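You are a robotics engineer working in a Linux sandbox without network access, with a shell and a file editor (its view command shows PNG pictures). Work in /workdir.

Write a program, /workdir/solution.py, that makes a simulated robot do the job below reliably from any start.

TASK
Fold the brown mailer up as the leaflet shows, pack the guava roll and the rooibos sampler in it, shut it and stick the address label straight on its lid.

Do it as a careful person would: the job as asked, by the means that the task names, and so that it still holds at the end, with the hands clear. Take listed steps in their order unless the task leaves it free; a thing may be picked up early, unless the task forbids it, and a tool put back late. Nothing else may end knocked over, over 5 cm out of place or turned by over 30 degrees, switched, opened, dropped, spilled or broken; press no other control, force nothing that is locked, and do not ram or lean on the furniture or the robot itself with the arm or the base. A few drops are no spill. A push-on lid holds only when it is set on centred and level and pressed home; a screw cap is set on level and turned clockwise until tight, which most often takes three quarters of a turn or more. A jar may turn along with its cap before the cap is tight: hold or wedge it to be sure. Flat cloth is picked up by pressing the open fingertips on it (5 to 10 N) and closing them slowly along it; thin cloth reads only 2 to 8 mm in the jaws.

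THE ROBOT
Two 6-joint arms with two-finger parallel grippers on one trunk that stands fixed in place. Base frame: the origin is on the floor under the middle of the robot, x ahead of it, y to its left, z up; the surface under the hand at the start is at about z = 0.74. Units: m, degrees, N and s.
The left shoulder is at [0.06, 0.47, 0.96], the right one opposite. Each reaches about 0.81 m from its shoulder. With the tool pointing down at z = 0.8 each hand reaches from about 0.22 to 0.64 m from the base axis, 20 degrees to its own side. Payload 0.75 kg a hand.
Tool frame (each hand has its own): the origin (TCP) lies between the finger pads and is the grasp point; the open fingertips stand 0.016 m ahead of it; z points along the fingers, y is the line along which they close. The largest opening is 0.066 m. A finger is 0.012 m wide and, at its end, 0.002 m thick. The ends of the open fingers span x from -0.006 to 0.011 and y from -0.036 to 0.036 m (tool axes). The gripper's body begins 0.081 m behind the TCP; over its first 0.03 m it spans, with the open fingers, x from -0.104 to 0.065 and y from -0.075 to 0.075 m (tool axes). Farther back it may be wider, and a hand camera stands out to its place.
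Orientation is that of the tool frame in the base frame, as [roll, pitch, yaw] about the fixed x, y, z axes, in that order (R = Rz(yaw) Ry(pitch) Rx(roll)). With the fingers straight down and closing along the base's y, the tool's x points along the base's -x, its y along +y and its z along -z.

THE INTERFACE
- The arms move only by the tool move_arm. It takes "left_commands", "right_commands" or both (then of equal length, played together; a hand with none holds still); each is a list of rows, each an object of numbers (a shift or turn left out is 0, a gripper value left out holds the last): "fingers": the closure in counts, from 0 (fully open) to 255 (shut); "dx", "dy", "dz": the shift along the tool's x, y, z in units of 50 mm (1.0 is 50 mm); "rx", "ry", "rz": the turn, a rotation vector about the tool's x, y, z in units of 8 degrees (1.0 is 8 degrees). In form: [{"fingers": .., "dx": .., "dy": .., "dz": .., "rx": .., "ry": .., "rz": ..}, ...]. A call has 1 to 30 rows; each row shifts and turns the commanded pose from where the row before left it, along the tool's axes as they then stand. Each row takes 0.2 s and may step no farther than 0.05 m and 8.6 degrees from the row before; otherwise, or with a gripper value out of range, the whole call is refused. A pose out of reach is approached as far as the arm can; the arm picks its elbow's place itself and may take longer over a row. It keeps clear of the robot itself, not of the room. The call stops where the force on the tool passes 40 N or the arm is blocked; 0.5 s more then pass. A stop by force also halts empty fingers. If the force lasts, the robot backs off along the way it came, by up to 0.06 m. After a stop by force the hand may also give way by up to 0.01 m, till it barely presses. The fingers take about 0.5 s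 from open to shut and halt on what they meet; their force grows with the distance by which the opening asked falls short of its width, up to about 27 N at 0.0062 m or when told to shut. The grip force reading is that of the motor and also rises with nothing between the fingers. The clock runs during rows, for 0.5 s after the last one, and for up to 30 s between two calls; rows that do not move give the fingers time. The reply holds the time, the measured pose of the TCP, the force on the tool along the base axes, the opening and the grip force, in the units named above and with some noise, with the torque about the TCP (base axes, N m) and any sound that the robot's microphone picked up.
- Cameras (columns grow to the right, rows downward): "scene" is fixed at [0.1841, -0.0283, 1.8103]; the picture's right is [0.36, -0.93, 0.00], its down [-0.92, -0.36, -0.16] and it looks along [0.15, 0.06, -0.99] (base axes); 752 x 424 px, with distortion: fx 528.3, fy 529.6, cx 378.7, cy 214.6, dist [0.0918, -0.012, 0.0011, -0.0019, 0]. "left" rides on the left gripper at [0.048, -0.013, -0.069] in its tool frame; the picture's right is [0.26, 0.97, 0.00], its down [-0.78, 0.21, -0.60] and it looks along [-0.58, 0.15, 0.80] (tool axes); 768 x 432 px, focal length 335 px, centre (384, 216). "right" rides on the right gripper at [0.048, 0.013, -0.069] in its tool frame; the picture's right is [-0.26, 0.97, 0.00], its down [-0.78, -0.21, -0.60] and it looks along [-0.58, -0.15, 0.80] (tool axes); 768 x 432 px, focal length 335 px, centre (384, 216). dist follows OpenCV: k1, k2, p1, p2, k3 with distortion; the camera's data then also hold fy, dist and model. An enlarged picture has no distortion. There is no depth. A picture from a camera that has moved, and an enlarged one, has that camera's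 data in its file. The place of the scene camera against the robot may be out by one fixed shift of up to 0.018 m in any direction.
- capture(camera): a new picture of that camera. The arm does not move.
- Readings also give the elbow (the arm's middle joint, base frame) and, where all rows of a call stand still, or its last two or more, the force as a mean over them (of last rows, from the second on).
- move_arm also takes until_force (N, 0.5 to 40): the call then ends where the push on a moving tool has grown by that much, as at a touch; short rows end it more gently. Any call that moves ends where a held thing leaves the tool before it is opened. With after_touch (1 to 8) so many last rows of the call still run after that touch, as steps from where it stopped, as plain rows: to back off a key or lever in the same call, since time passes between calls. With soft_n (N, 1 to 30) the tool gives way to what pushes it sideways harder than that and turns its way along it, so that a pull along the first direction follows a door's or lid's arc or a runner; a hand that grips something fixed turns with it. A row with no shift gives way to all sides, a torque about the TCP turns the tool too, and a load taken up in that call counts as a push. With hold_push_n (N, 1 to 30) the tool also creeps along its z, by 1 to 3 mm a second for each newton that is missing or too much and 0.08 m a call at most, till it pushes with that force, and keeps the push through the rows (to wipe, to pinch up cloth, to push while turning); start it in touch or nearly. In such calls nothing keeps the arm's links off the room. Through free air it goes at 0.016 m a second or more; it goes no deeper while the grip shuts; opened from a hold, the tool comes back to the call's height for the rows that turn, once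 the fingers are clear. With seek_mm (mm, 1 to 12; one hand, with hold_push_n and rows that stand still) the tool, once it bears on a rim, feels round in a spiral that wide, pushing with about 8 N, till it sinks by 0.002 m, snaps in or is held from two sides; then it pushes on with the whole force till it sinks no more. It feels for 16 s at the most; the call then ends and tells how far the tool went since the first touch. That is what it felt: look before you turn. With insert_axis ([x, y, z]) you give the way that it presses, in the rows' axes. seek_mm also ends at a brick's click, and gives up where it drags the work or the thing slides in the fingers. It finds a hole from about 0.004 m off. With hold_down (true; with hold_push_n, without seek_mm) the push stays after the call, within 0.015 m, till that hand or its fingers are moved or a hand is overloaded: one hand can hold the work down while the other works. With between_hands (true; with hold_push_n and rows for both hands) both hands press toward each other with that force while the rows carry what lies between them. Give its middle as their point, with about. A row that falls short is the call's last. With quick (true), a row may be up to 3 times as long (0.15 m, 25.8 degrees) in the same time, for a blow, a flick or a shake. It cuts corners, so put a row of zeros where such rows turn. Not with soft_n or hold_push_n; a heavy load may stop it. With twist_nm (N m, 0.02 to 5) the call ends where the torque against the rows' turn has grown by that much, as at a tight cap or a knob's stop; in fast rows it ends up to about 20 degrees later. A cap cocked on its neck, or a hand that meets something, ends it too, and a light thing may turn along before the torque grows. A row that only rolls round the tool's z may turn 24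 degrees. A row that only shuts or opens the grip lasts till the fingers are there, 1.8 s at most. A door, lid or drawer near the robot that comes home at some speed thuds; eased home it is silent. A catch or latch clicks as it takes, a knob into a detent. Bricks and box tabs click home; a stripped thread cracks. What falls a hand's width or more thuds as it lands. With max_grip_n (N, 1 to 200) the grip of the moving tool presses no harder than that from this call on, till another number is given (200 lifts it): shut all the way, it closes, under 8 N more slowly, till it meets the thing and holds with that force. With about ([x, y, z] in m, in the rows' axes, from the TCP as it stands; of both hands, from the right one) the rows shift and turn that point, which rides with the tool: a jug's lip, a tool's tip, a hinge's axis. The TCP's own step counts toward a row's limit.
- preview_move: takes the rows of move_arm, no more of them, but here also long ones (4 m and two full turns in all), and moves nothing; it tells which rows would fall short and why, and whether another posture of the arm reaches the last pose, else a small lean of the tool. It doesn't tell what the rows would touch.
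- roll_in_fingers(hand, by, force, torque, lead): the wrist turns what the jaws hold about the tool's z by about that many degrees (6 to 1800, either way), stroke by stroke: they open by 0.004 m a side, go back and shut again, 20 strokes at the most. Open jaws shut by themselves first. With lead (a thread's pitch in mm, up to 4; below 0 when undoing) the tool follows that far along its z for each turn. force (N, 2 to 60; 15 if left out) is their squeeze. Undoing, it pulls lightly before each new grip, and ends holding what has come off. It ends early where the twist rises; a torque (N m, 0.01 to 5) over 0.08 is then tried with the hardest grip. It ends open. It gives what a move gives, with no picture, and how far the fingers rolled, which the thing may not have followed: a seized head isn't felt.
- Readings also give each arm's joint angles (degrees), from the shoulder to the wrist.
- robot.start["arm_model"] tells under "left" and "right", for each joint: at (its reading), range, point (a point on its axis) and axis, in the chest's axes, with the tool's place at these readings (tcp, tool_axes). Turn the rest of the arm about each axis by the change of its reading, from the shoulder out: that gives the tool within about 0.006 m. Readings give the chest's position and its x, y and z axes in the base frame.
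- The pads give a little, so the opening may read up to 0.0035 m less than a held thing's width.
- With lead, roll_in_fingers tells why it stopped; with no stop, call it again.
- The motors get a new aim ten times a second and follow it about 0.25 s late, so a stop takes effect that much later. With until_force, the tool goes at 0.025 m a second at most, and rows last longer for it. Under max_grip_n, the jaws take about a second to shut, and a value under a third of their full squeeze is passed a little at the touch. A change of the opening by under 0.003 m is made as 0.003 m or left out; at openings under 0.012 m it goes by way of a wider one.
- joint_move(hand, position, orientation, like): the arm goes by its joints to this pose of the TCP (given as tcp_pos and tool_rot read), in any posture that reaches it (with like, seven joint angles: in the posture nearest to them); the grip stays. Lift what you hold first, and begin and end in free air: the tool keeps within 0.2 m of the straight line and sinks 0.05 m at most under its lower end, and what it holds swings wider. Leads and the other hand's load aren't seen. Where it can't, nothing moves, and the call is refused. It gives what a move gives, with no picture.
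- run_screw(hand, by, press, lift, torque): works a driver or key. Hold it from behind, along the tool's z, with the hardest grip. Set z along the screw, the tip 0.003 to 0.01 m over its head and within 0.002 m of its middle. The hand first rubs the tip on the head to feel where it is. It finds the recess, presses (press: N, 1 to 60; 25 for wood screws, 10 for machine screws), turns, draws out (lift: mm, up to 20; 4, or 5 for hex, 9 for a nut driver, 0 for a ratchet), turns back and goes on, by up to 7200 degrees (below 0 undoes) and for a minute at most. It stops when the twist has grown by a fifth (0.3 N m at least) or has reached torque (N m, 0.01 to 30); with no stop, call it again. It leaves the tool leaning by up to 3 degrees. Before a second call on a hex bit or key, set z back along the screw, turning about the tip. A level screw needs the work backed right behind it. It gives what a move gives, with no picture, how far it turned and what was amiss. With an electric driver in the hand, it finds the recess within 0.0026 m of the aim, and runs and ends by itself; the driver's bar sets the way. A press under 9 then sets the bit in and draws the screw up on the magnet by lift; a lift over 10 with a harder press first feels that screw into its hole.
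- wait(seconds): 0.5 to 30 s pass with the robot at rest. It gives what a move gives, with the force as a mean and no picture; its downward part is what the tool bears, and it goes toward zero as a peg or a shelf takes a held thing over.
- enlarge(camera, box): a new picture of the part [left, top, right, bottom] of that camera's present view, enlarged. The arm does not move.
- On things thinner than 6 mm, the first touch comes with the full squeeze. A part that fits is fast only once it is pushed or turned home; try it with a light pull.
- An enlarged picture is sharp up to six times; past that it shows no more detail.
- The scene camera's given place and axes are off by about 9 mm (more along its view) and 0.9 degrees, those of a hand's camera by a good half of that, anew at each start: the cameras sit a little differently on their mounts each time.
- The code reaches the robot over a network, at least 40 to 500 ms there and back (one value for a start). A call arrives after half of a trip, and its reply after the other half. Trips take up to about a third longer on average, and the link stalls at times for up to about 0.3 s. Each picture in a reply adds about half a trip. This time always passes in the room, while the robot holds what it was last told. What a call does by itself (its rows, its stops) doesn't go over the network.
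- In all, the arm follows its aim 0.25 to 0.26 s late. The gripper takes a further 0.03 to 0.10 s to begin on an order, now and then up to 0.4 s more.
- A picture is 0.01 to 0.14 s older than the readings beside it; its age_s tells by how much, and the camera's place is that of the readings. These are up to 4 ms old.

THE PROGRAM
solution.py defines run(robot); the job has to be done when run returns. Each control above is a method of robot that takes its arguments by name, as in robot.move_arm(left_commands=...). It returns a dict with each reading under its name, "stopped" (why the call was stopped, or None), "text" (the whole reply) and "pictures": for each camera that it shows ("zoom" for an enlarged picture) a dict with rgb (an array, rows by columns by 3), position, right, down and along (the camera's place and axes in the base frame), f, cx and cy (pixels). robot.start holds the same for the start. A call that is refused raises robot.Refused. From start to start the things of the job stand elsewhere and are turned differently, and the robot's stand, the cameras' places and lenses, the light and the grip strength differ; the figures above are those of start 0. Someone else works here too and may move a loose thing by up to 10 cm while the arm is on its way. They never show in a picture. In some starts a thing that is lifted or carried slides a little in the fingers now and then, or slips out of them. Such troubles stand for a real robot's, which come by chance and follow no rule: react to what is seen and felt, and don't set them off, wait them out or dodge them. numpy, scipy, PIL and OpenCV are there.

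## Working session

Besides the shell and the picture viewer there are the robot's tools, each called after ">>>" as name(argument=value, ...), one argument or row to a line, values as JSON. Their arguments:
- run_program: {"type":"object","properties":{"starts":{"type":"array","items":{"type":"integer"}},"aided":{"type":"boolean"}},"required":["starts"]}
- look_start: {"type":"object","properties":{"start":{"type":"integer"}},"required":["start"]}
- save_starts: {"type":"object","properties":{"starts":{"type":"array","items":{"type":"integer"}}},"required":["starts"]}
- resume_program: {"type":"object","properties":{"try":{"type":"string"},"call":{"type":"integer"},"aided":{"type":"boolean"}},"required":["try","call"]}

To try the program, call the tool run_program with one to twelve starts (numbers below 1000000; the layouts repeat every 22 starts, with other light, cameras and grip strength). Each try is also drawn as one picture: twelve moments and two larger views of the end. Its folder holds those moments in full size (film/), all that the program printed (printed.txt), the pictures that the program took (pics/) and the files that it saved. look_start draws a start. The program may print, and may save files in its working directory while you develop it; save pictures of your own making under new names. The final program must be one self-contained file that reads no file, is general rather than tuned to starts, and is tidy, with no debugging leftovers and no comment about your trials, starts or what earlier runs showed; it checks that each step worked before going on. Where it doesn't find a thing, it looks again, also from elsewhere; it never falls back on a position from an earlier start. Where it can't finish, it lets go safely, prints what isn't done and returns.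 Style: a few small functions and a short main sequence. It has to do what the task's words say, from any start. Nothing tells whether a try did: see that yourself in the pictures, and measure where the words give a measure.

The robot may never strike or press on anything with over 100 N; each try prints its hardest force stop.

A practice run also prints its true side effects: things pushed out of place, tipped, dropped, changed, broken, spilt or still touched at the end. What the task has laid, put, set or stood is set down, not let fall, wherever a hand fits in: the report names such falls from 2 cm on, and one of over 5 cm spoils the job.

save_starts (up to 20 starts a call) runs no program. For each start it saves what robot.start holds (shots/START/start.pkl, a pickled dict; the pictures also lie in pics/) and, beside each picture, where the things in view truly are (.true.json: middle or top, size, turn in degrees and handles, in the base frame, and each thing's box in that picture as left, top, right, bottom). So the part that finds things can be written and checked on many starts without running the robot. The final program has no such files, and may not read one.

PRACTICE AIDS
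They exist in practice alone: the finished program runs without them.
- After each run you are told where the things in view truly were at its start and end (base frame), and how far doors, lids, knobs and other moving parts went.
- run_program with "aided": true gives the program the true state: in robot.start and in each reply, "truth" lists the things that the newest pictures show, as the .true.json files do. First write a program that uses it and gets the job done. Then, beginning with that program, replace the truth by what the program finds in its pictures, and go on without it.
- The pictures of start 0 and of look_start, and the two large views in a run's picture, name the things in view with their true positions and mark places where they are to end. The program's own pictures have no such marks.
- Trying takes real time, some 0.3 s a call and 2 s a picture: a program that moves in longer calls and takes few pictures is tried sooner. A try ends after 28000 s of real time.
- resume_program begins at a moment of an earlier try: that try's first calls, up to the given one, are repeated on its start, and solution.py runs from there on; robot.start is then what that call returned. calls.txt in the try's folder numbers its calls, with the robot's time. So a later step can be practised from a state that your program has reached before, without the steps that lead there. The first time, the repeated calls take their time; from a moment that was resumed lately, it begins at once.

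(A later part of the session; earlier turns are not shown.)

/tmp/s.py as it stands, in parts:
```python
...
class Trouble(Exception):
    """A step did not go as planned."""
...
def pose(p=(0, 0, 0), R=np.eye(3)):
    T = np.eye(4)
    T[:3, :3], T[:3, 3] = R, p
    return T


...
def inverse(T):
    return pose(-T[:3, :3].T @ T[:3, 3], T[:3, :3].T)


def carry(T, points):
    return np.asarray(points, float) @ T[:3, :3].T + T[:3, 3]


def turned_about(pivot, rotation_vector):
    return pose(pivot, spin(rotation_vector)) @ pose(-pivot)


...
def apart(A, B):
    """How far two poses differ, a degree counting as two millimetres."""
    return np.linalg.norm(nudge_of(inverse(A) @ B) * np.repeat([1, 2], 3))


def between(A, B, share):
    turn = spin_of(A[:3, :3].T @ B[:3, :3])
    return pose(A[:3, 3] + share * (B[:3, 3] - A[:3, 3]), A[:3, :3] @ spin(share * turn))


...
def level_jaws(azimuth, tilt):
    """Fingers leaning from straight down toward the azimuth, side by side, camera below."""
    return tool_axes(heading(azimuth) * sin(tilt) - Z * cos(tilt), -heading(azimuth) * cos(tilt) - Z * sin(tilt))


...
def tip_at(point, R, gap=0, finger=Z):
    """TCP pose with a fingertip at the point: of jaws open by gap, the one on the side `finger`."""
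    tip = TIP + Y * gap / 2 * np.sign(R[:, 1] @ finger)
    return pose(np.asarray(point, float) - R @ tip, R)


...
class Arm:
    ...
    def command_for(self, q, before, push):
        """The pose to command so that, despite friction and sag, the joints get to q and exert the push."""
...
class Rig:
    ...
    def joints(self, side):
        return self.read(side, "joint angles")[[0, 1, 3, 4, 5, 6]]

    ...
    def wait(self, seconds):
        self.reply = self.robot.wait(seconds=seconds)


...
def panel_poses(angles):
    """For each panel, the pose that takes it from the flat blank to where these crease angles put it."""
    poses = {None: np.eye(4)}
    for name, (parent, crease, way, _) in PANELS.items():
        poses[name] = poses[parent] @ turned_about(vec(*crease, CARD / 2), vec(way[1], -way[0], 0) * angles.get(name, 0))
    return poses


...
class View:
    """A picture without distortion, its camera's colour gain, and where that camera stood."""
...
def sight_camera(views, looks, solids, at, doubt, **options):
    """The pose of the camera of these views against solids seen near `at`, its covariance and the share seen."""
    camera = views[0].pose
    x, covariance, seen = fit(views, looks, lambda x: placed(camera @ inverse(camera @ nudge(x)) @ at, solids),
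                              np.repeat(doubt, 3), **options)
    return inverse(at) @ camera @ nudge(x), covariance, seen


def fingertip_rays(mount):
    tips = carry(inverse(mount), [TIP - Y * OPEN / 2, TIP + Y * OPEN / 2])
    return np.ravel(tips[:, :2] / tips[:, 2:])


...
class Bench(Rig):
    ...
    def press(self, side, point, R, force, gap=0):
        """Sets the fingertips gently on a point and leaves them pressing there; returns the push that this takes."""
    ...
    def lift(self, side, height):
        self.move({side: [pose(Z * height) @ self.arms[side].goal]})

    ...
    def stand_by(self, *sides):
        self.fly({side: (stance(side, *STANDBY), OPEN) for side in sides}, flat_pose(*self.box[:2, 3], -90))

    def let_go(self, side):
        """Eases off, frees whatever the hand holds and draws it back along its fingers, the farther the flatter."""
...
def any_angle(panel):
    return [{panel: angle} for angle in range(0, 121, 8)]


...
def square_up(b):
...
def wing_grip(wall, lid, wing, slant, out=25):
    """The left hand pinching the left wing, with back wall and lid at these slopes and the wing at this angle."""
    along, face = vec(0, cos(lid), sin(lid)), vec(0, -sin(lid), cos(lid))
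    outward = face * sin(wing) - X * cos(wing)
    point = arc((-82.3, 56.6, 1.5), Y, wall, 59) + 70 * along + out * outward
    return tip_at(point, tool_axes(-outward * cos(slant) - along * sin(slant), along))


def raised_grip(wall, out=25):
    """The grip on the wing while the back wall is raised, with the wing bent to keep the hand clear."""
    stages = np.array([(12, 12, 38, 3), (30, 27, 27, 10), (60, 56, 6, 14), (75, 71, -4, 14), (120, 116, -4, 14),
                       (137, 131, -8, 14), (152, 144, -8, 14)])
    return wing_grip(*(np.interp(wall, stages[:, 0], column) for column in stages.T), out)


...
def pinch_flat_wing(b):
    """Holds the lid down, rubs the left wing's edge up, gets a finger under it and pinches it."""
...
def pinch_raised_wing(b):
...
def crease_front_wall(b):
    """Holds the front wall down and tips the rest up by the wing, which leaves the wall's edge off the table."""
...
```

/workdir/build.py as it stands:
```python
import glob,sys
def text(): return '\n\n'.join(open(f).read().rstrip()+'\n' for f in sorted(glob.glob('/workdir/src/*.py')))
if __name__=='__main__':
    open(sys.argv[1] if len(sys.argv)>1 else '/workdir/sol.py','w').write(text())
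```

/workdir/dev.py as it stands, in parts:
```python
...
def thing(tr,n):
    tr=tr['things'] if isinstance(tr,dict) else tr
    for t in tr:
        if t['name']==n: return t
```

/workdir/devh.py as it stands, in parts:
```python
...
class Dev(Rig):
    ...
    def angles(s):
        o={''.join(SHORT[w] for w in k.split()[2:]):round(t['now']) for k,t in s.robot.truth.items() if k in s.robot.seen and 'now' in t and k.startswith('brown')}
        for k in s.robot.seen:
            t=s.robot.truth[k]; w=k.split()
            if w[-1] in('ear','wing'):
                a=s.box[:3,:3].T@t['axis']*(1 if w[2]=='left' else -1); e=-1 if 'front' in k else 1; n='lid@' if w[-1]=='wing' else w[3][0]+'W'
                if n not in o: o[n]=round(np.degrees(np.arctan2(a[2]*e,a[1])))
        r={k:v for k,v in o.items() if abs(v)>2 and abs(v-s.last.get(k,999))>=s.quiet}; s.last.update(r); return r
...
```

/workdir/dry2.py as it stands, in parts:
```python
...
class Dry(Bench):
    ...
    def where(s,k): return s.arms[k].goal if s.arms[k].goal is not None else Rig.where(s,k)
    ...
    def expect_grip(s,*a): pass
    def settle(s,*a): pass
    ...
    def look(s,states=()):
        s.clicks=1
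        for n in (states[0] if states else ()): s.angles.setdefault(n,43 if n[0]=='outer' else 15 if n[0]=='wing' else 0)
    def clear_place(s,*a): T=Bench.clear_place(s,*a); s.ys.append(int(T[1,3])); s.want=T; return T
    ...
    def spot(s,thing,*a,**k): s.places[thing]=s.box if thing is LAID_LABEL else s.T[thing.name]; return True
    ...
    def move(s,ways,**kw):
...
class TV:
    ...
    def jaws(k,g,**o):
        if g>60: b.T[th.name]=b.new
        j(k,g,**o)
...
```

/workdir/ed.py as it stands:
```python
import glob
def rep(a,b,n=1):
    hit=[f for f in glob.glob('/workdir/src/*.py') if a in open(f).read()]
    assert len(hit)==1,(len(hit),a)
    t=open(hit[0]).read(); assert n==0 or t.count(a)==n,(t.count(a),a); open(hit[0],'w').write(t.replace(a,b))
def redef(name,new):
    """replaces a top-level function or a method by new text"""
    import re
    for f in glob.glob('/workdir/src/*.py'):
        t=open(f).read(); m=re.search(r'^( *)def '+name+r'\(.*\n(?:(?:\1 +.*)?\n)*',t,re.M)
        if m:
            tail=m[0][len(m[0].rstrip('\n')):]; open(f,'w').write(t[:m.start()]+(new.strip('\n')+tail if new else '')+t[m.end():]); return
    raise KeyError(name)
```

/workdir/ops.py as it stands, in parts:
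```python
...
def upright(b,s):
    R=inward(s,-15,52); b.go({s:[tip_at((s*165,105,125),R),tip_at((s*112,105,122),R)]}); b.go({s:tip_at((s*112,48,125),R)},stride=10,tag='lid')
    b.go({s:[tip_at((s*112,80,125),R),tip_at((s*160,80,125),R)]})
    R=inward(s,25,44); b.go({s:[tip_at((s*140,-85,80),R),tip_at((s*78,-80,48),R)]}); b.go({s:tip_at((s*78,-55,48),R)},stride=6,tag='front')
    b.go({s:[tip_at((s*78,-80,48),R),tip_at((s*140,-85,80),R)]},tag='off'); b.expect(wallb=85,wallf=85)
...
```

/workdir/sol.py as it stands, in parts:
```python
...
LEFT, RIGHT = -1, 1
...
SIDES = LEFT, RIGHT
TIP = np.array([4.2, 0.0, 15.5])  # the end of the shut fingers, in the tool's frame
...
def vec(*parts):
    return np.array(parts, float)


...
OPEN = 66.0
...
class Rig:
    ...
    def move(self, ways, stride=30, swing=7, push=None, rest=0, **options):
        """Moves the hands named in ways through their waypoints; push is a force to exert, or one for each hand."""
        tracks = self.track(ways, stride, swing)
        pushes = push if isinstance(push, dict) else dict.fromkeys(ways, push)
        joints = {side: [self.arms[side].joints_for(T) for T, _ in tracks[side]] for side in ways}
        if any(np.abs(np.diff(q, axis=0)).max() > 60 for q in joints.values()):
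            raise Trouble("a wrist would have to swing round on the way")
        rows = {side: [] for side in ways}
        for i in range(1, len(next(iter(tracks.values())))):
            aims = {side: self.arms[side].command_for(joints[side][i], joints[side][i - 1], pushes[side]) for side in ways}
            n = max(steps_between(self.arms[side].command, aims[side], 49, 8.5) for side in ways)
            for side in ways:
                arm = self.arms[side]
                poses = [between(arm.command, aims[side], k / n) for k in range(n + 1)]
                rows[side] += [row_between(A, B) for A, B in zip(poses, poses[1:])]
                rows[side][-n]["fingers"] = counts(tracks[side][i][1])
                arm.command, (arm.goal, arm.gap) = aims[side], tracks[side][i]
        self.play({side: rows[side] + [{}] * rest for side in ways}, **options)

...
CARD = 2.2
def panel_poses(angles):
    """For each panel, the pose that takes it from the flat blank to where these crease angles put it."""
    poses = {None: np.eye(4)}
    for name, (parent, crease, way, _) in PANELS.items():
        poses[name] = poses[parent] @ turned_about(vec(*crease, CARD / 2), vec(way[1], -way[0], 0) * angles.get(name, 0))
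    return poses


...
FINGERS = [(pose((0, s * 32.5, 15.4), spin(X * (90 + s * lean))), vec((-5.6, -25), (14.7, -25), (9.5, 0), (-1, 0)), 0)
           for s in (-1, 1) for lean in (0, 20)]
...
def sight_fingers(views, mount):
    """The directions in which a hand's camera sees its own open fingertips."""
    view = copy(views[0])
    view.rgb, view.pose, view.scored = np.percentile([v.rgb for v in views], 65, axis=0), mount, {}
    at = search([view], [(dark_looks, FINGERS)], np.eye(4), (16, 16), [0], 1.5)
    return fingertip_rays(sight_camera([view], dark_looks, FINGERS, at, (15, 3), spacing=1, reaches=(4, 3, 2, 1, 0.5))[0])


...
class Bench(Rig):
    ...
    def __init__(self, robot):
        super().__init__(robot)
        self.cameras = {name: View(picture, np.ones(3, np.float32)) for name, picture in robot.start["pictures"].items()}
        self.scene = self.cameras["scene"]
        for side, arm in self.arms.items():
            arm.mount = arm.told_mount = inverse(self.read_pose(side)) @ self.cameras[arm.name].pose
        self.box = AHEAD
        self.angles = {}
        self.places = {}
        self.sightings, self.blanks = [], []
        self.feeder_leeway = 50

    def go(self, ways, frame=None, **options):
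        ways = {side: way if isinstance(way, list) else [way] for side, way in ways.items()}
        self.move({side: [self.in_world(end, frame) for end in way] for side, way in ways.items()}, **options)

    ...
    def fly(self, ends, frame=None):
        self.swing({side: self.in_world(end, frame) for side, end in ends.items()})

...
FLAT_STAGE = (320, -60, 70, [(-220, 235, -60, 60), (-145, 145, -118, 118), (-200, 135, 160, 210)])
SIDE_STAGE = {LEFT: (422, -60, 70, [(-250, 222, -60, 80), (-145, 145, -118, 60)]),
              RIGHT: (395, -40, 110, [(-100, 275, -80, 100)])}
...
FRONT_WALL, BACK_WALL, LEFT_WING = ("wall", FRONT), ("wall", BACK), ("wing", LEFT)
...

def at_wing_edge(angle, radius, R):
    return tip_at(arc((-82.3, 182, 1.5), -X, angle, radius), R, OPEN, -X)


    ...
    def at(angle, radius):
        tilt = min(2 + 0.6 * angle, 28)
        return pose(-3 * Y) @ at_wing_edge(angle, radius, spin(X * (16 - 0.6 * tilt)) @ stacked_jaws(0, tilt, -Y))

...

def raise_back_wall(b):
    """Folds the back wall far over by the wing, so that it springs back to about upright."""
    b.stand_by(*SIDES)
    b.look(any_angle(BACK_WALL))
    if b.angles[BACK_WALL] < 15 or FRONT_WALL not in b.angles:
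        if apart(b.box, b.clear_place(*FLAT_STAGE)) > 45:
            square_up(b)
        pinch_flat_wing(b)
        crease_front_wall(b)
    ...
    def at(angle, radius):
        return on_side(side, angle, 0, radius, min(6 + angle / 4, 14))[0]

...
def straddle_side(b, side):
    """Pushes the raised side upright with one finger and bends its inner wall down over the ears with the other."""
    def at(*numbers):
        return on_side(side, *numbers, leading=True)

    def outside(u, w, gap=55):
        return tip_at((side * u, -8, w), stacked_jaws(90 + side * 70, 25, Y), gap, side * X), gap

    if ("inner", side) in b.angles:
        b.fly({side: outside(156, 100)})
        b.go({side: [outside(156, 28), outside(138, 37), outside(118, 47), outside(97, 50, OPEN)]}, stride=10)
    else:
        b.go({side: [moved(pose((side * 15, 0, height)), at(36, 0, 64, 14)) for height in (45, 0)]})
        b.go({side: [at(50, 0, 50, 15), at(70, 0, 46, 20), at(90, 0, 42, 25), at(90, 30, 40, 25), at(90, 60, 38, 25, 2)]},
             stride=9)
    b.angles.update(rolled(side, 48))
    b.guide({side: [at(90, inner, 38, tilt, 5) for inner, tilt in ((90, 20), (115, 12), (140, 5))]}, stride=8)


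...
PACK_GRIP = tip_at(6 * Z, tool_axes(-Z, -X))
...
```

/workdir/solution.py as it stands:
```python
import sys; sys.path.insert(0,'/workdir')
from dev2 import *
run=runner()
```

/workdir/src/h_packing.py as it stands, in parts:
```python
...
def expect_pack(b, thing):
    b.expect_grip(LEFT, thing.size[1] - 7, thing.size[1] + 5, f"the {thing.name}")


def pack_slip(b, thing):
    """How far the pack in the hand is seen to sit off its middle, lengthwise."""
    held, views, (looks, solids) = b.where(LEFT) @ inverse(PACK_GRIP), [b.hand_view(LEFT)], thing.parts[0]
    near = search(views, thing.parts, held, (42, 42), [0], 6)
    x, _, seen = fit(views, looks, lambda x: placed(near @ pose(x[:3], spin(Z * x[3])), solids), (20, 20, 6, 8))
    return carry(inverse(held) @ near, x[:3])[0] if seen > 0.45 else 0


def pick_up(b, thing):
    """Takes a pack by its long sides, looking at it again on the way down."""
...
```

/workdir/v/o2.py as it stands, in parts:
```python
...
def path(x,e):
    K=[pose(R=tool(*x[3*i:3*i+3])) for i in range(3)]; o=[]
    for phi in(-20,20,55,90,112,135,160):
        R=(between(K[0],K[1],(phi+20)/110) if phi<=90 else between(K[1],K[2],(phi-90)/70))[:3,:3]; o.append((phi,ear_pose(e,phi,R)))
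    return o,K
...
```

```bash
cd /workdir && for s in 096_start308 096_start327 095_start290 095_start296; do grep -B3 -A1 -m2 "shove_pac" runs/$s/trace.txt | tail -5| cut -c1-90; echo; done; for s in 096_start309 096_start321 095_start292; do awk '/## 14/{f=1} f' runs/$s/trace.txt | grep -E "push_fee|peel_lab|guide|SPOT addre" | head -18 | cut -c1-80 | sed 's/ B(.*//' | paste - - ; echo; done
```

```text
388 shove_pac:1351 L(-283,-208,118)e(0,0,-1)F(-0,2,7)g0.0 B(-2,-5,1,0) 
389 land:815 L(-281,-208,28)e(2,0,-0)F(0,3,6)g0.0 B(-2,-5,1,0) 
390 land:817 L(-283,-210,8)e(-0,-2,-1)F(-3,-7,6)g0.0 B(-2,-5,1,0) 
391 shove_pac:1353 L(-300,-154,9)e(2,-0,-0)F(-2,-11,9)g0.0 B(-2,-5,1,0) 
392 shove_pac:1354 L(-300,-164,115)e(-1,-1,-4)F(-1,-3,-9)g0.0 B(-2,-5,1,0) 

402 shove_pac:1351 L(-279,-204,121)e(-2,1,2)F(-0,2,4)g0.0 B(1,-1,1,1) 
403 land:815 L(-276,-205,30)e(0,-0,2)F(1,3,5)g0.0 B(1,-1,1,1) 
404 land:817 L(-276,-205,10)e(-0,1,1)F(-2,-2,6)g0.0 B(1,-1,1,1) 
405 shove_pac:1353 L(-288,-148,10)e(-0,2,1)F(-2,-9,6)g0.0 B(1,-1,1,1) 
406 shove_pac:1354 L(-288,-158,119)e(-3,2,0)F(-1,0,-7)g0.0 B(1,-1,1,1) 

620 shove_pac:1345 L(-269,-195,119)e(-2,0,0)F(1,2,6)g0.0 B(1,1,1,-0) 
622 land:815 L(-268,-195,28)e(-1,1,0)F(2,3,6)g0.0 B(1,1,1,-0) 
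624 land:817 L(-267,-197,9)e(-0,-2,0)F(-5,-6,7)g0.0 B(1,1,1,-0) 
626 shove_pac:1347 L(-257,-148,11)e(-1,-2,2)F(-4,-9,6)g0.0 B(1,1,1,-0) 
628 shove_pac:1348 L(-259,-156,118)e(-1,0,-1)F(-0,-1,-9)g0.0 B(1,1,1,-0) 

653 shove_pac:1345 L(-380,-198,120)e(1,3,1)F(1,3,6)g0.0 B(4,-8,1,-1)  SHORT left hand woul
655 land:815 L(-380,-198,30)e(0,4,2)F(-1,3,6)g0.0 B(4,-8,1,-1) 
657 land:817 L(-380,-201,10)e(1,1,1)F(-1,-4,6)g0.0 B(4,-8,1,-1) 
659 shove_pac:1347 L(-377,-153,9)e(1,0,0)F(-1,-12,8)g0.0 B(4,-8,1,-1) 
661 shove_pac:1348 L(-378,-161,118)e(1,2,-1)F(-0,-2,-8)g0.0 B(4,-8,1,-1) 

566 find:937 SPOT addre True (243,-457,-96) true (241,-460,75,-96,0)	567 push_feed:1646 R(470,-160,146)e(-2,-3,1)F(-4,8,2)g65.9
568 push_feed:1647 R(430,-156,83)e(-2,-2,-0)F(-1,2,7)g65.9	570 push_feed:1651 R(434,-94,70)e(-4,-6,-5)F(-3,-20,0)g65.9
571 push_feed:1652 R(435,-104,142)e(-1,-0,-2)F(-1,-1,-8)g65.9	574 find:937 SPOT addre True (279,-455,-105) true (277,-458,75,-106,0)
575 peel_labe:1659 R(510,-149,144)e(-1,2,-2)F(-2,8,2)g65.9	576 expect_un:929 SPOT addre True (281,-455,-105) true (277,-458,75,-106,0)
577 peel_labe:1662 R(468,-142,84)e(-3,1,-1)F(-3,0,7)g65.9	578 guide:781 R(472,-143,70)e(1,-0,-0)F(-2,1,6)g65.9
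579 guide:781 R(473,-134,70)e(0,1,-0)F(2,-9,2)g65.9	580 guide:781 R(476,-129,86)e(1,-0,1)F(2,-1,-9)g65.9
581 guide:781 R(476,-124,91)e(0,-0,1)F(-0,-1,-10)g65.9	582 guide:781 R(471,-146,80)e(1,1,0)F(-1,9,-2)g13.2
583 peel_labe:1666 R(469,-145,82)e(-1,2,2)F(-1,8,-0)g0.0	584 guide:781 R(471,-145,113)e(0,-1,1)F(-1,-0,-9)g0.0
585 guide:781 R(476,-123,160)e(-0,-1,-0)F(-1,1,-9)g0.0	601 guide:781 R(2,-39,77)e(2,2,1)F(-17,5,-8)g16.2

511 find:937 SPOT addre True (253,-406,-99) true (249,-408,75,-100,0)	512 push_feed:1646 R(420,-151,144)e(-3,-1,-1)F(-1,1,6)g65.9
513 push_feed:1647 R(379,-145,83)e(-4,-1,-1)F(-1,3,7)g65.9	514 push_feed:1651 R(386,-109,71)e(-3,-7,-4)F(-3,-18,-1)g65.9
515 push_feed:1652 R(387,-120,143)e(-0,-3,-0)F(0,-0,-9)g65.9	518 find:937 SPOT addre True (268,-405,-104) true (264,-405,75,-105,0)
519 peel_labe:1659 R(463,-166,144)e(1,-1,-1)F(-3,10,2)g65.9	520 expect_un:929 SPOT addre True (268,-404,-104) true (264,-405,75,-105,0)
521 peel_labe:1662 R(421,-159,85)e(-1,-1,-1)F(-3,1,7)g65.9	522 guide:781 R(422,-159,71)e(-0,-0,0)F(-3,1,7)g65.9
523 guide:781 R(424,-152,70)e(-0,-2,-0)F(3,-9,4)g65.9	524 guide:781 R(425,-145,85)e(0,-1,-1)F(-0,-1,-10)g65.9
525 guide:781 R(426,-141,89)e(-0,-1,-2)F(-1,-2,-9)g65.9	526 guide:781 R(420,-162,81)e(-1,-0,1)F(-4,7,0)g13.4
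527 peel_labe:1666 R(420,-161,82)e(-1,1,2)F(-3,8,2)g0.2	528 guide:781 R(422,-161,112)e(1,-2,-0)F(-1,-0,-10)g0.2
529 guide:781 R(427,-140,159)e(0,-3,-1)F(-2,1,-9)g0.2	545 guide:781 R(-1,-41,76)e(1,1,-1)F(-17,5,-9)g16.2

806 find:932 SPOT addre True (271,-350,-117) true (262,-351,75,-118,0)	808 peel_labe:1645 R(402,-167,146)e(-3,-2,1)F(-0,1,6)g65.6
809 peel_labe:1646 SPOT addre True (272,-352,-118) true (262,-351,75,-118,0)	811 peel_labe:1649 R(367,-152,86)e(-2,-2,0)F(-1,1,6)g65.6
813 guide:781 R(368,-150,70)e(-2,0,0)F(-3,1,7)g65.6	815 guide:781 R(372,-142,70)e(-1,1,0)F(5,-7,2)g65.6
817 guide:781 R(375,-136,86)e(-1,1,1)F(1,-1,-9)g65.6	819 guide:781 R(377,-133,90)e(-0,-0,-0)F(1,-2,-9)g65.6
821 guide:781 R(368,-154,78)e(0,0,-2)F(-4,3,4)g12.8	823 peel_labe:1653 R(368,-153,80)e(1,1,-0)F(3,2,10)g0.0
825 guide:781 R(368,-151,112)e(-1,0,-0)F(0,-2,-9)g0.0	827 guide:781 R(378,-132,159)e(-1,-1,-1)F(-1,-2,-9)g0.0
855 guide:781 R(2,-41,77)e(1,1,-1)F(-16,5,-9)g16.0	857 guide:781 R(2,-58,91)e(1,0,-1)F(-14,3,-8)g16.0
911 stick_lab:1719 SPOT addre True (418,20,-91) true (410,19,60,-91,2)	
```

```bash
cd /workdir && cat > /tmp/e.py <<'E'
import sys; sys.path.insert(0,'/workdir')
from ed import *
rep('''aims = {side: self.arms[side].command_for(joints[side][i], joints[side][i - 1], pushes[side]) for side in ways}''',
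    '''aims = {side: self.arms[side].command_for(q[i], q[i - 1], pushes[side]) for side, q in joints.items()}''')
rep('''        poses[name] = poses[parent] @ turned_about(vec(*crease, CARD / 2), vec(way[1], -way[0], 0) * angles.get(name, 0))''',
    '''        fold = vec(way[1], -way[0], 0) * angles.get(name, 0)
        poses[name] = poses[parent] @ turned_about(vec(*crease, CARD / 2), fold)''')
rep('''{name: View(picture, np.ones(3, np.float32)) for name, picture in robot.start["pictures"].items()}''',
    '''{name: View(shot, np.ones(3, np.float32)) for name, shot in robot.start["pictures"].items()}''')
rep('''    return fingertip_rays(sight_camera([view], dark_looks, FINGERS, at, (15, 3), spacing=1, reaches=(4, 3, 2, 1, 0.5))[0])''',
    '''    camera, _, _ = sight_camera([view], dark_looks, FINGERS, at, (15, 3), spacing=1, reaches=(4, 3, 2, 1, 0.5))
    return fingertip_rays(camera)''')
rep('''        b.go({side: [at(50, 0, 50, 15), at(70, 0, 46, 20), at(90, 0, 42, 25), at(90, 30, 40, 25), at(90, 60, 38, 25, 2)]},
             stride=9)''','''        bend = [(50, 0, 50, 15), (70, 0, 46, 20), (90, 0, 42, 25), (90, 30, 40, 25), (90, 60, 38, 25, 2)]
        b.go({side: [at(*numbers) for numbers in bend]}, stride=9)''')
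redef('raise_back_wall','''def crease_back_wall(b, out):
    """Holds the blank down and folds the back wall far over by the wing, which is pinched so far out."""
    b.fly({RIGHT: (tip_at((200, 0, 100), level_jaws(0, 0)), OPEN)})
    b.press(RIGHT, (200, 0, 3), level_jaws(0, 0), 27, OPEN)
    for wall in (90, 120):
        slopes = np.linspace(b.angles[BACK_WALL] + b.angles["lid"] / 2, wall, 6)[1:]
        b.go({LEFT: [raised_grip(slope, out) for slope in slopes]}, stride=15)
        b.angles.update({BACK_WALL: wall - 14, "lid": 10, LEFT_WING: -4})
        with suppress(Trouble):
            b.look()
    b.go({LEFT: [raised_grip(slope, out) for slope in (137, 152)]}, stride=15)
    b.wait(30)
    b.expect_grip(LEFT, 1, 8, "the wing")
    b.go({LEFT: [raised_grip(slope, out) for slope in (137, 120, 105)] + [upright_grip(out)]})
    b.lift(RIGHT, 110)
    b.stand_by(RIGHT)
    b.angles.update({BACK_WALL: 84, "lid": 0, LEFT_WING: 8})


def carry_by_wing(b, out, place):
    b.go({LEFT: pose(15 * Z) @ upright_grip(out)})
    b.box = place
    b.go({LEFT: pose(15 * Z) @ upright_grip(out)}, stride=20)
    b.go({LEFT: upright_grip(out)}, stride=6, rest=2)
    b.let_go(LEFT)


def raise_back_wall(b):
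    """Creases the front and back walls by the lid's wing; the back one springs back to about upright."""
    b.stand_by(*SIDES)
    b.look(any_angle(BACK_WALL))
    if b.angles[BACK_WALL] < 15 or FRONT_WALL not in b.angles:
        if apart(b.box, b.clear_place(*FLAT_STAGE)) > 45:
            square_up(b)
        pinch_flat_wing(b)
        crease_front_wall(b)
    else:
        pinch_raised_wing(b)
    b.look()
    on_wing = carry(inverse(b.box @ panel_poses(b.angles)[LEFT_WING]) @ b.where(LEFT), TIP)
    out = np.clip(-84 - on_wing[0], 22, 40)
    crease_back_wall(b, out)
    carry_by_wing(b, out, b.clear_place(*SIDE_STAGE[LEFT]))
    b.look(any_angle(BACK_WALL))
    if b.angles[BACK_WALL] < 65:
        raise Trouble("the back wall does not stand")
''')
rep('''def at_wing_edge(''','''def upright_grip(out):
    return wing_grip(86, 86, 6, 14, out)


def at_wing_edge(''')
redef('pack','''def in_tray(thing, v, level, tilt):
    """The left hand, leaning clear of the lid, with a pack down at this level, above the tray, and beside it."""
    down = turned_about(vec(0, v - thing.size[1] / 2, level), X * tilt) @ pose((1.5, v, level)) @ PACK_GRIP
    return down, *(pose((u, front, 90 - level)) @ down for u, front in ((0, -30), (-130, -45)))


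def seen_in_tray(b, thing, v, level, tilt):
    _, above, beside = in_tray(thing, v, level, tilt)
    b.go({LEFT: (between(above, beside, 0.35), OPEN)}, stride=15)
    seen = b.spot(thing, b.box @ pose(level * Z), (42, 30), least=0.3)
    b.go({LEFT: beside})
    b.stand_by(LEFT)
    return seen


def set_down(b, thing, down):
    b.go({LEFT: [pose((0, -14, 45)) @ down, pose((0, -3, 12)) @ down]}, stride=15, rest=1)
    b.settle(LEFT)
    b.go({LEFT: down}, stride=4)
    expect_pack(b, thing)
    b.jaws(LEFT, thing.size[1] + 9, max_grip_n=200)
    b.go({LEFT: pose((0, -8, 25)) @ down}, stride=15)


def pack(b, thing, *berth):
    """Lays a pack in the tray, unless it was lost on the way there and has landed in it."""
    down, above, beside = in_tray(thing, *berth)
    if thing not in b.places:
        b.look()
        b.fly({LEFT: beside})
        if seen_in_tray(b, thing, *berth):
            return
    pick_up(b, thing)
    del b.places[thing]
    b.lift(LEFT, 90)
    b.move({LEFT: [tip_at(carry(b.box, (-250, -20, 96)), b.arms[LEFT].goal[:3, :3])]})
    b.look()
    b.fly({LEFT: beside})
    b.go({LEFT: above}, rest=1)
    set_down(b, thing, pose(-X * np.clip(pack_slip(b, thing), -25, 25)) @ down)
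    b.go({LEFT: above}, stride=15)
    if not seen_in_tray(b, thing, *berth):
        raise Trouble(f"the {thing.name} is not in the mailer")
''')
E
python /tmp/e.py; python build.py solution.py; awk 'length>120{print FILENAME":"FNR": "length}' solution.py; OMP_NUM_THREADS=1 timeout 570 python dry2.py 2 12 2>&1 | cut -c1-160 | tail -25; grep -n "open(\|import \|print(" solution.py
```

```text
raise_back_wall:1116>pinch_flat_wing:1044 L.q5=6@2
raise_back_wall:1116>pinch_flat_wing:1050 L.q5=7@2
raise_front_wall:1140 R.rail/plate=13@2x2
raise_front_wall:1142 hands=16@2x2
raise_front_wall:1144 hands=16@2x2
squeeze_side:1284>guide:783 hands=16@2x2
roll_side:1324>fold_ears:1207 L.cam/rooibos=9@2
roll_side:1324>fold_ears:1209 L.cam/rooibos=9@2
pack:1483>set_down:1465 L.f/wallf=4@2x2
fold_lid_edges:1562>fold_flap:1524 R.f/flap=6@12x2
shut_lid:1628>guide:783 R.sing=8@2x2
peel_label:1689>guide:783 R.f/feeder=5@12x2
lay_label:1736>guide:783 R.rail/plate=10@2x2
lay_label:1738>stand_by:829 hands=16@12x2
stick_label:1749>lay_label:1735 hands=18@2x2
stick_label:1749>lay_label:1737 R.rail/plate=11@2x2
7:from contextlib import suppress
8:from copy import copy
9:from itertools import product
10:from operator import itemgetter
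12:import cv2
13:import numpy as np
14:from scipy.ndimage import distance_transform_edt, map_coordinates
15:from scipy.optimize import least_squares
16:from scipy.spatial.transform import Rotation
1798:            print(f"Trying to {what}: {trouble}")
1809:            print("Not done:", "; ".join(what for what, *_ in STEPS[done:]))
1811:    print("The mailer is folded, packed, shut and labelled.")
```

```bash
cd /workdir && python build.py solution.py && wc -l solution.py && cp solution.py old/solution_built_097.py && head -40 solution.py && grep -n "truth\|open(" solution.py | head
```

```text
1811 solution.py
"""Fold the mailer, pack it, shut it and label it.

Lengths are millimetres, angles degrees, poses 4x4 matrices. The world frame is the robot's
base frame raised to the table top. The mailer's frame has its origin under the middle of its
floor, with u to its right, v toward its lid and w up.
"""
from contextlib import suppress
from copy import copy
from itertools import product
from operator import itemgetter

import cv2
import numpy as np
from scipy.ndimage import distance_transform_edt, map_coordinates
from scipy.optimize import least_squares
from scipy.spatial.transform import Rotation

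TABLE = np.array([0.0, 0.0, 740.0])
X, Y, Z = np.eye(3)
LEFT, RIGHT = -1, 1
FRONT, BACK = -1, 1
SIDES = LEFT, RIGHT
TIP = np.array([4.2, 0.0, 15.5])  # the end of the shut fingers, in the tool's frame


class Trouble(Exception):
    """A step did not go as planned."""


class Stop(Trouble):
    """The robot has broken off a move."""


class Slip(Stop):
    """Something has left the fingers."""


# ---------------------------------------------------------------- geometry

def vec(*parts):
```

>>> run_program(
  starts=[330,331,332,333,334,335,336,337,338,339,340,341],
  aided=false,
)

```text
start 330: the program ran to its end; ended at 1136 s after 577 calls; force stops 0; side effects: none; picture: runs/097_start330/film.png
truly, at the start (base frame, m): brown mailer middle [0.295, 0.048, 0.741], turned -63.0 degrees; guava roll middle [0.387, 0.362, 0.748], turned -71.0 degrees; brown mailer inside top [0.299, 0.05, 0.743], turned -63.0 degrees; rooibos sampler middle [0.238, 0.34, 0.749], turned -42.0 degrees; address label middle [0.528, -0.259, 0.815], turned -108.0 degrees; brown mailer right front ear middle [0.272, -0.092, 0.741], turned to -0.0 degrees (shut 90.0, open 0.0); brown mailer right outer wall middle [0.351, -0.061, 0.741], turned to -0.0 degrees (shut 90.0, open 0.0); brown mailer front wall middle [0.219, 0.01, 0.741], turned to 0.0 degrees (shut 90.0, open 0.0); brown mailer right wall top middle [0.366, -0.091, 0.741], turned to 0.0 degrees (shut 90.0, open 0.0); brown mailer left lid wing middle [0.401, 0.218, 0.741], turned to 0.0 degrees (shut 90.0, open 0.0); brown mailer right inner wall middle [0.38, -0.12, 0.741], turned to 0.0 degrees (shut 90.0, open 0.0); brown mailer right back ear middle [0.423, -0.016, 0.741], turned to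 0.0 degrees (shut 90.0, open 0.0); brown mailer left back ear middle [0.319, 0.189, 0.741], turned to 0.0 degrees (shut 90.0, open 0.0); brown mailer back wall middle [0.372, 0.087, 0.741], turned to -0.0 degrees (shut 90.0, open 0.0); brown mailer left inner wall middle [0.21, 0.216, 0.741], turned to 0.0 degrees (shut 90.0, open 0.0); brown mailer left wall top middle [0.225, 0.187, 0.741], turned to 0.0 degrees (shut 90.0, open 0.0)
truly, at the end (base frame, m): brown mailer middle [0.41, 0.045, 0.741], turned -92.0 degrees; address label middle [0.409, 0.045, 0.8], turned -92.0 degrees; brown mailer right wall top middle [0.406, -0.045, 0.801], turned to 89.9 degrees (shut 90.0, open 0.0); brown mailer left wall top middle [0.414, 0.135, 0.801], turned to 86.8 degrees (shut 90.0, open 0.0); brown mailer right outer wall middle [0.406, -0.049, 0.771], turned to 89.5 degrees (shut 90.0, open 0.0); brown mailer right front ear middle [0.374, -0.044, 0.77], turned to 89.5 degrees (shut 90.0, open 0.0); brown mailer left outer wall middle [0.414, 0.138, 0.771], turned to 89.5 degrees (shut 90.0, open 0.0); brown mailer right inner wall middle [0.406, -0.042, 0.772], turned to 89.4 degrees (shut 90.0, open 0.0); brown mailer left front ear middle [0.382, 0.136, 0.77], turned to 89.5 degrees (shut 90.0, open 0.0); brown mailer right lid wing middle [0.407, -0.032, 0.777], turned to 103.2 degrees (shut 90.0, open 0.0); brown mailer left inner wall middle [0.413, 0.131, 0.772], turned to 92.5 degrees (shut 90.0, open 0.0); brown mailer left lid wing middle [0.414, 0.122, 0.777], turned to 103.2 degrees (shut 90.0, open 0.0); label feeder middle [0.567, -0.272, 0.777], turned -108.0 degrees; brown mailer lid middle [0.41, 0.045, 0.798], turned to 91.5 degrees (shut 90.0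, open 0.0); brown mailer tuck flap middle [0.356, 0.047, 0.77], turned to 88.1 degrees (shut 90.0, open 0.0); brown mailer front wall middle [0.353, 0.047, 0.771], turned to 89.5 degrees (shut 90.0, open 0.0)
truly, parts that move: brown mailer right front ear turns from 90 (shut) to 0 (open) degrees: -0 at the start, -10.5 to 160 on the way, 89.5 at the end; brown mailer right outer wall turns from 90 (shut) to 0 (open) degrees: -0 at the start, -0 to 90.5 on the way, 89.5 at the end; brown mailer front wall turns from 90 (shut) to 0 (open) degrees: 0 at the start, 0 to 141.4 on the way, 89.5 at the end; brown mailer right wall top turns from 90 (shut) to 0 (open) degrees: 0 at the start, -0.1 to 99.1 on the way, 89.9 at the end; brown mailer left lid wing turns from 90 (shut) to 0 (open) degrees: 0 at the start, -4.5 to 172 on the way, 103.2 at the end; brown mailer right inner wall turns from 90 (shut) to 0 (open) degrees: 0 at the start, 0 to 111.2 on the way, 89.4 at the end; brown mailer right back ear turns from 90 (shut) to 0 (open) degrees: 0 at the start, -9.1 to 156.1 on the way, 89.5 at the end; brown mailer left back ear turns from 90 (shut) to 0 (open) degrees: 0 at the start, -9.1 to 153.8 on the way, 89.5 at the end
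Trying to pack the rooibos sampler: stopped in row 3 (left hand): the held thing left the tool; the commanded pose is now the measured one
The mailer is folded, packed, shut and labelled.

start 331: the program ran to its end; ended at 1085 s after 589 calls; force stops 0; side effects: none; picture: runs/097_start331/film.png
truly, at the start (base frame, m): brown mailer middle [0.311, -0.003, 0.741], turned -95.0 degrees; guava roll middle [0.492, 0.204, 0.748], turned -67.0 degrees; brown mailer inside top [0.315, -0.004, 0.743], turned -95.0 degrees; rooibos sampler middle [0.326, 0.305, 0.749], turned -117.0 degrees; address label middle [0.241, -0.46, 0.815], turned -96.0 degrees; brown mailer left wall top middle [0.323, 0.152, 0.741], turned to 0.0 degrees (shut 90.0, open 0.0); brown mailer left outer wall middle [0.321, 0.119, 0.741], turned to -0.0 degrees (shut 90.0, open 0.0); brown mailer left inner wall middle [0.326, 0.184, 0.741], turned to 0.0 degrees (shut 90.0, open 0.0); brown mailer left front ear middle [0.236, 0.118, 0.741], turned to -0.0 degrees (shut 90.0, open 0.0); brown mailer right back ear middle [0.386, -0.125, 0.741], turned to 0.0 degrees (shut 90.0, open 0.0); brown mailer left back ear middle [0.404, 0.104, 0.741], turned to 0.0 degrees (shut 90.0, open 0.0); brown mailer right inner wall middle [0.296, -0.191, 0.741], turned to 0.0 degrees (shut 90.0, open 0.0); brown mailer right wall top middle [0.298, -0.159, 0.741], turned to 0.0 degrees (shut 90.0, open 0.0); brown mailer right outer wall middle [0.301, -0.126, 0.741], turned to -0.0 degrees (shut 90.0, open 0.0); brown mailer right lid wing middle [0.473, -0.12, 0.741], turned to 0.0 degrees (shut 90.0, open 0.0); brown mailer front wall middle [0.225, 0.004, 0.741], turned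 to 0.0 degrees (shut 90.0, open 0.0)
truly, at the end (base frame, m): brown mailer middle [0.414, 0.02, 0.741], turned -91.0 degrees; address label middle [0.415, 0.017, 0.8], turned -91.0 degrees; brown mailer left wall top middle [0.415, 0.11, 0.801], turned to 87.1 degrees (shut 90.0, open 0.0); brown mailer right wall top middle [0.413, -0.071, 0.8], turned to 90.9 degrees (shut 90.0, open 0.0); brown mailer left outer wall middle [0.415, 0.113, 0.771], turned to 89.5 degrees (shut 90.0, open 0.0); brown mailer right outer wall middle [0.413, -0.074, 0.771], turned to 89.5 degrees (shut 90.0, open 0.0); brown mailer left inner wall middle [0.415, 0.106, 0.772], turned to 92.2 degrees (shut 90.0, open 0.0); white plug middle [0.388, 0.418, 0.746], turned 168.0 degrees; brown mailer right front ear middle [0.381, -0.07, 0.77], turned to 89.5 degrees (shut 90.0, open 0.0); brown mailer left lid wing middle [0.416, 0.097, 0.777], turned to 103.2 degrees (shut 90.0, open 0.0); brown mailer right inner wall middle [0.413, -0.067, 0.771], turned to 88.4 degrees (shut 90.0, open 0.0); brown mailer right lid wing middle [0.414, -0.058, 0.777], turned to 103.2 degrees (shut 90.0, open 0.0); blue plug middle [0.326, 0.46, 0.746], turned 168.0 degrees; brown mailer lid middle [0.415, 0.019, 0.798], turned to 91.5 degrees (shut 90.0, open 0.0); label feeder middle [0.317, -0.468, 0.777], turned -112.0 degrees; brown mailer front wall middle [0.357, 0.02, 0.771], turned to 89.5 degrees (shut 90.0, open 0.0)
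truly, parts that move: brown mailer left wall top turns from 90 (shut) to 0 (open) degrees: 0 at the start, -0.3 to 92.7 on the way, 87.1 at the end; brown mailer left outer wall turns from 90 (shut) to 0 (open) degrees: -0 at the start, -0 to 90.5 on the way, 89.5 at the end; brown mailer left inner wall turns from 90 (shut) to 0 (open) degrees: 0 at the start, -0.2 to 109.8 on the way, 92.2 at the end; brown mailer left front ear turns from 90 (shut) to 0 (open) degrees: -0 at the start, -11.2 to 152.2 on the way, 89.5 at the end; brown mailer right back ear turns from 90 (shut) to 0 (open) degrees: 0 at the start, -10.8 to 154.4 on the way, 89.5 at the end; brown mailer left back ear turns from 90 (shut) to 0 (open) degrees: 0 at the start, -10.8 to 153.2 on the way, 89.5 at the end; brown mailer right inner wall turns from 90 (shut) to 0 (open) degrees: 0 at the start, 0 to 109.2 on the way, 88.4 at the end; brown mailer right wall top turns from 90 (shut) to 0 (open) degrees: 0 at the start, -0.3 to 99.1 on the way, 90.9 at the end
The mailer is folded, packed, shut and labelled.

start 332: the program ran to its end; ended at 974 s after 502 calls; force stops 0; side effects: none; picture: runs/097_start332/film.png
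truly, at the start (base frame, m): brown mailer middle [0.355, -0.009, 0.741], turned -117.0 degrees; guava roll middle [0.417, 0.327, 0.748], turned 60.0 degrees; brown mailer inside top [0.359, -0.011, 0.743], turned -117.0 degrees; rooibos sampler middle [0.297, 0.241, 0.749], turned -104.0 degrees; address label middle [0.305, -0.417, 0.815], turned -74.0 degrees; brown mailer right outer wall middle [0.299, -0.119, 0.741], turned to -0.0 degrees (shut 90.0, open 0.0); brown mailer right back ear middle [0.378, -0.15, 0.741], turned to 0.0 degrees (shut 90.0, open 0.0); brown mailer right wall top middle [0.284, -0.148, 0.741], turned to 0.0 degrees (shut 90.0, open 0.0); brown mailer right inner wall middle [0.269, -0.176, 0.741], turned to 0.0 degrees (shut 90.0, open 0.0); brown mailer left front ear middle [0.333, 0.132, 0.741], turned to -0.0 degrees (shut 90.0, open 0.0); brown mailer right front ear middle [0.227, -0.072, 0.741], turned to -0.0 degrees (shut 90.0, open 0.0); brown mailer back wall middle [0.432, -0.049, 0.741], turned to -0.0 degrees (shut 90.0, open 0.0); brown mailer left outer wall middle [0.412, 0.1, 0.741], turned to -0.0 degrees (shut 90.0, open 0.0); brown mailer left wall top middle [0.427, 0.129, 0.741], turned to 0.0 degrees (shut 90.0, open 0.0); brown mailer right lid wing middle [0.46, -0.18, 0.741], turned to 0.0 degrees (shut 90.0, open 0.0); brown mailer left inner wall middle [0.442, 0.158, 0.741], turned to 0.0 degrees (shut 90.0, open 0.0)
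truly, at the end (base frame, m): brown mailer middle [0.399, 0.014, 0.741], turned -90.0 degrees; guava roll middle [0.414, 0.328, 0.748], turned 60.0 degrees; brown mailer inside top [0.403, 0.014, 0.743], turned -90.0 degrees; rooibos sampler middle [0.297, 0.241, 0.749], turned -104.0 degrees; address label middle [0.305, -0.417, 0.815], turned -74.0 degrees; brown mailer left lid wing middle [0.453, 0.117, 0.856], turned to 12.7 degrees (shut 90.0, open 0.0); brown mailer right lid wing middle [0.457, -0.09, 0.856], turned to -1.0 degrees (shut 90.0, open 0.0); brown mailer left wall top middle [0.4, 0.104, 0.801], turned to 87.7 degrees (shut 90.0, open 0.0); brown mailer right wall top middle [0.399, -0.076, 0.801], turned to 90.4 degrees (shut 90.0, open 0.0); label feeder middle [0.345, -0.405, 0.777], turned -74.0 degrees; brown mailer left outer wall middle [0.4, 0.108, 0.771], turned to 89.5 degrees (shut 90.0, open 0.0); brown mailer right outer wall middle [0.399, -0.08, 0.771], turned to 89.5 degrees (shut 90.0, open 0.0); brown mailer left front ear middle [0.368, 0.104, 0.77], turned to 89.5 degrees (shut 90.0, open 0.0); brown mailer left inner wall middle [0.4, 0.1, 0.772], turned to 91.6 degrees (shut 90.0, open 0.0); brown mailer right inner wall middle [0.399, -0.072, 0.771], turned to 89.0 degrees (shut 90.0, open 0.0); brown mailer left back ear middle [0.431, 0.104, 0.77], turned to 89.5 degrees (shut 90.0, open 0.0)
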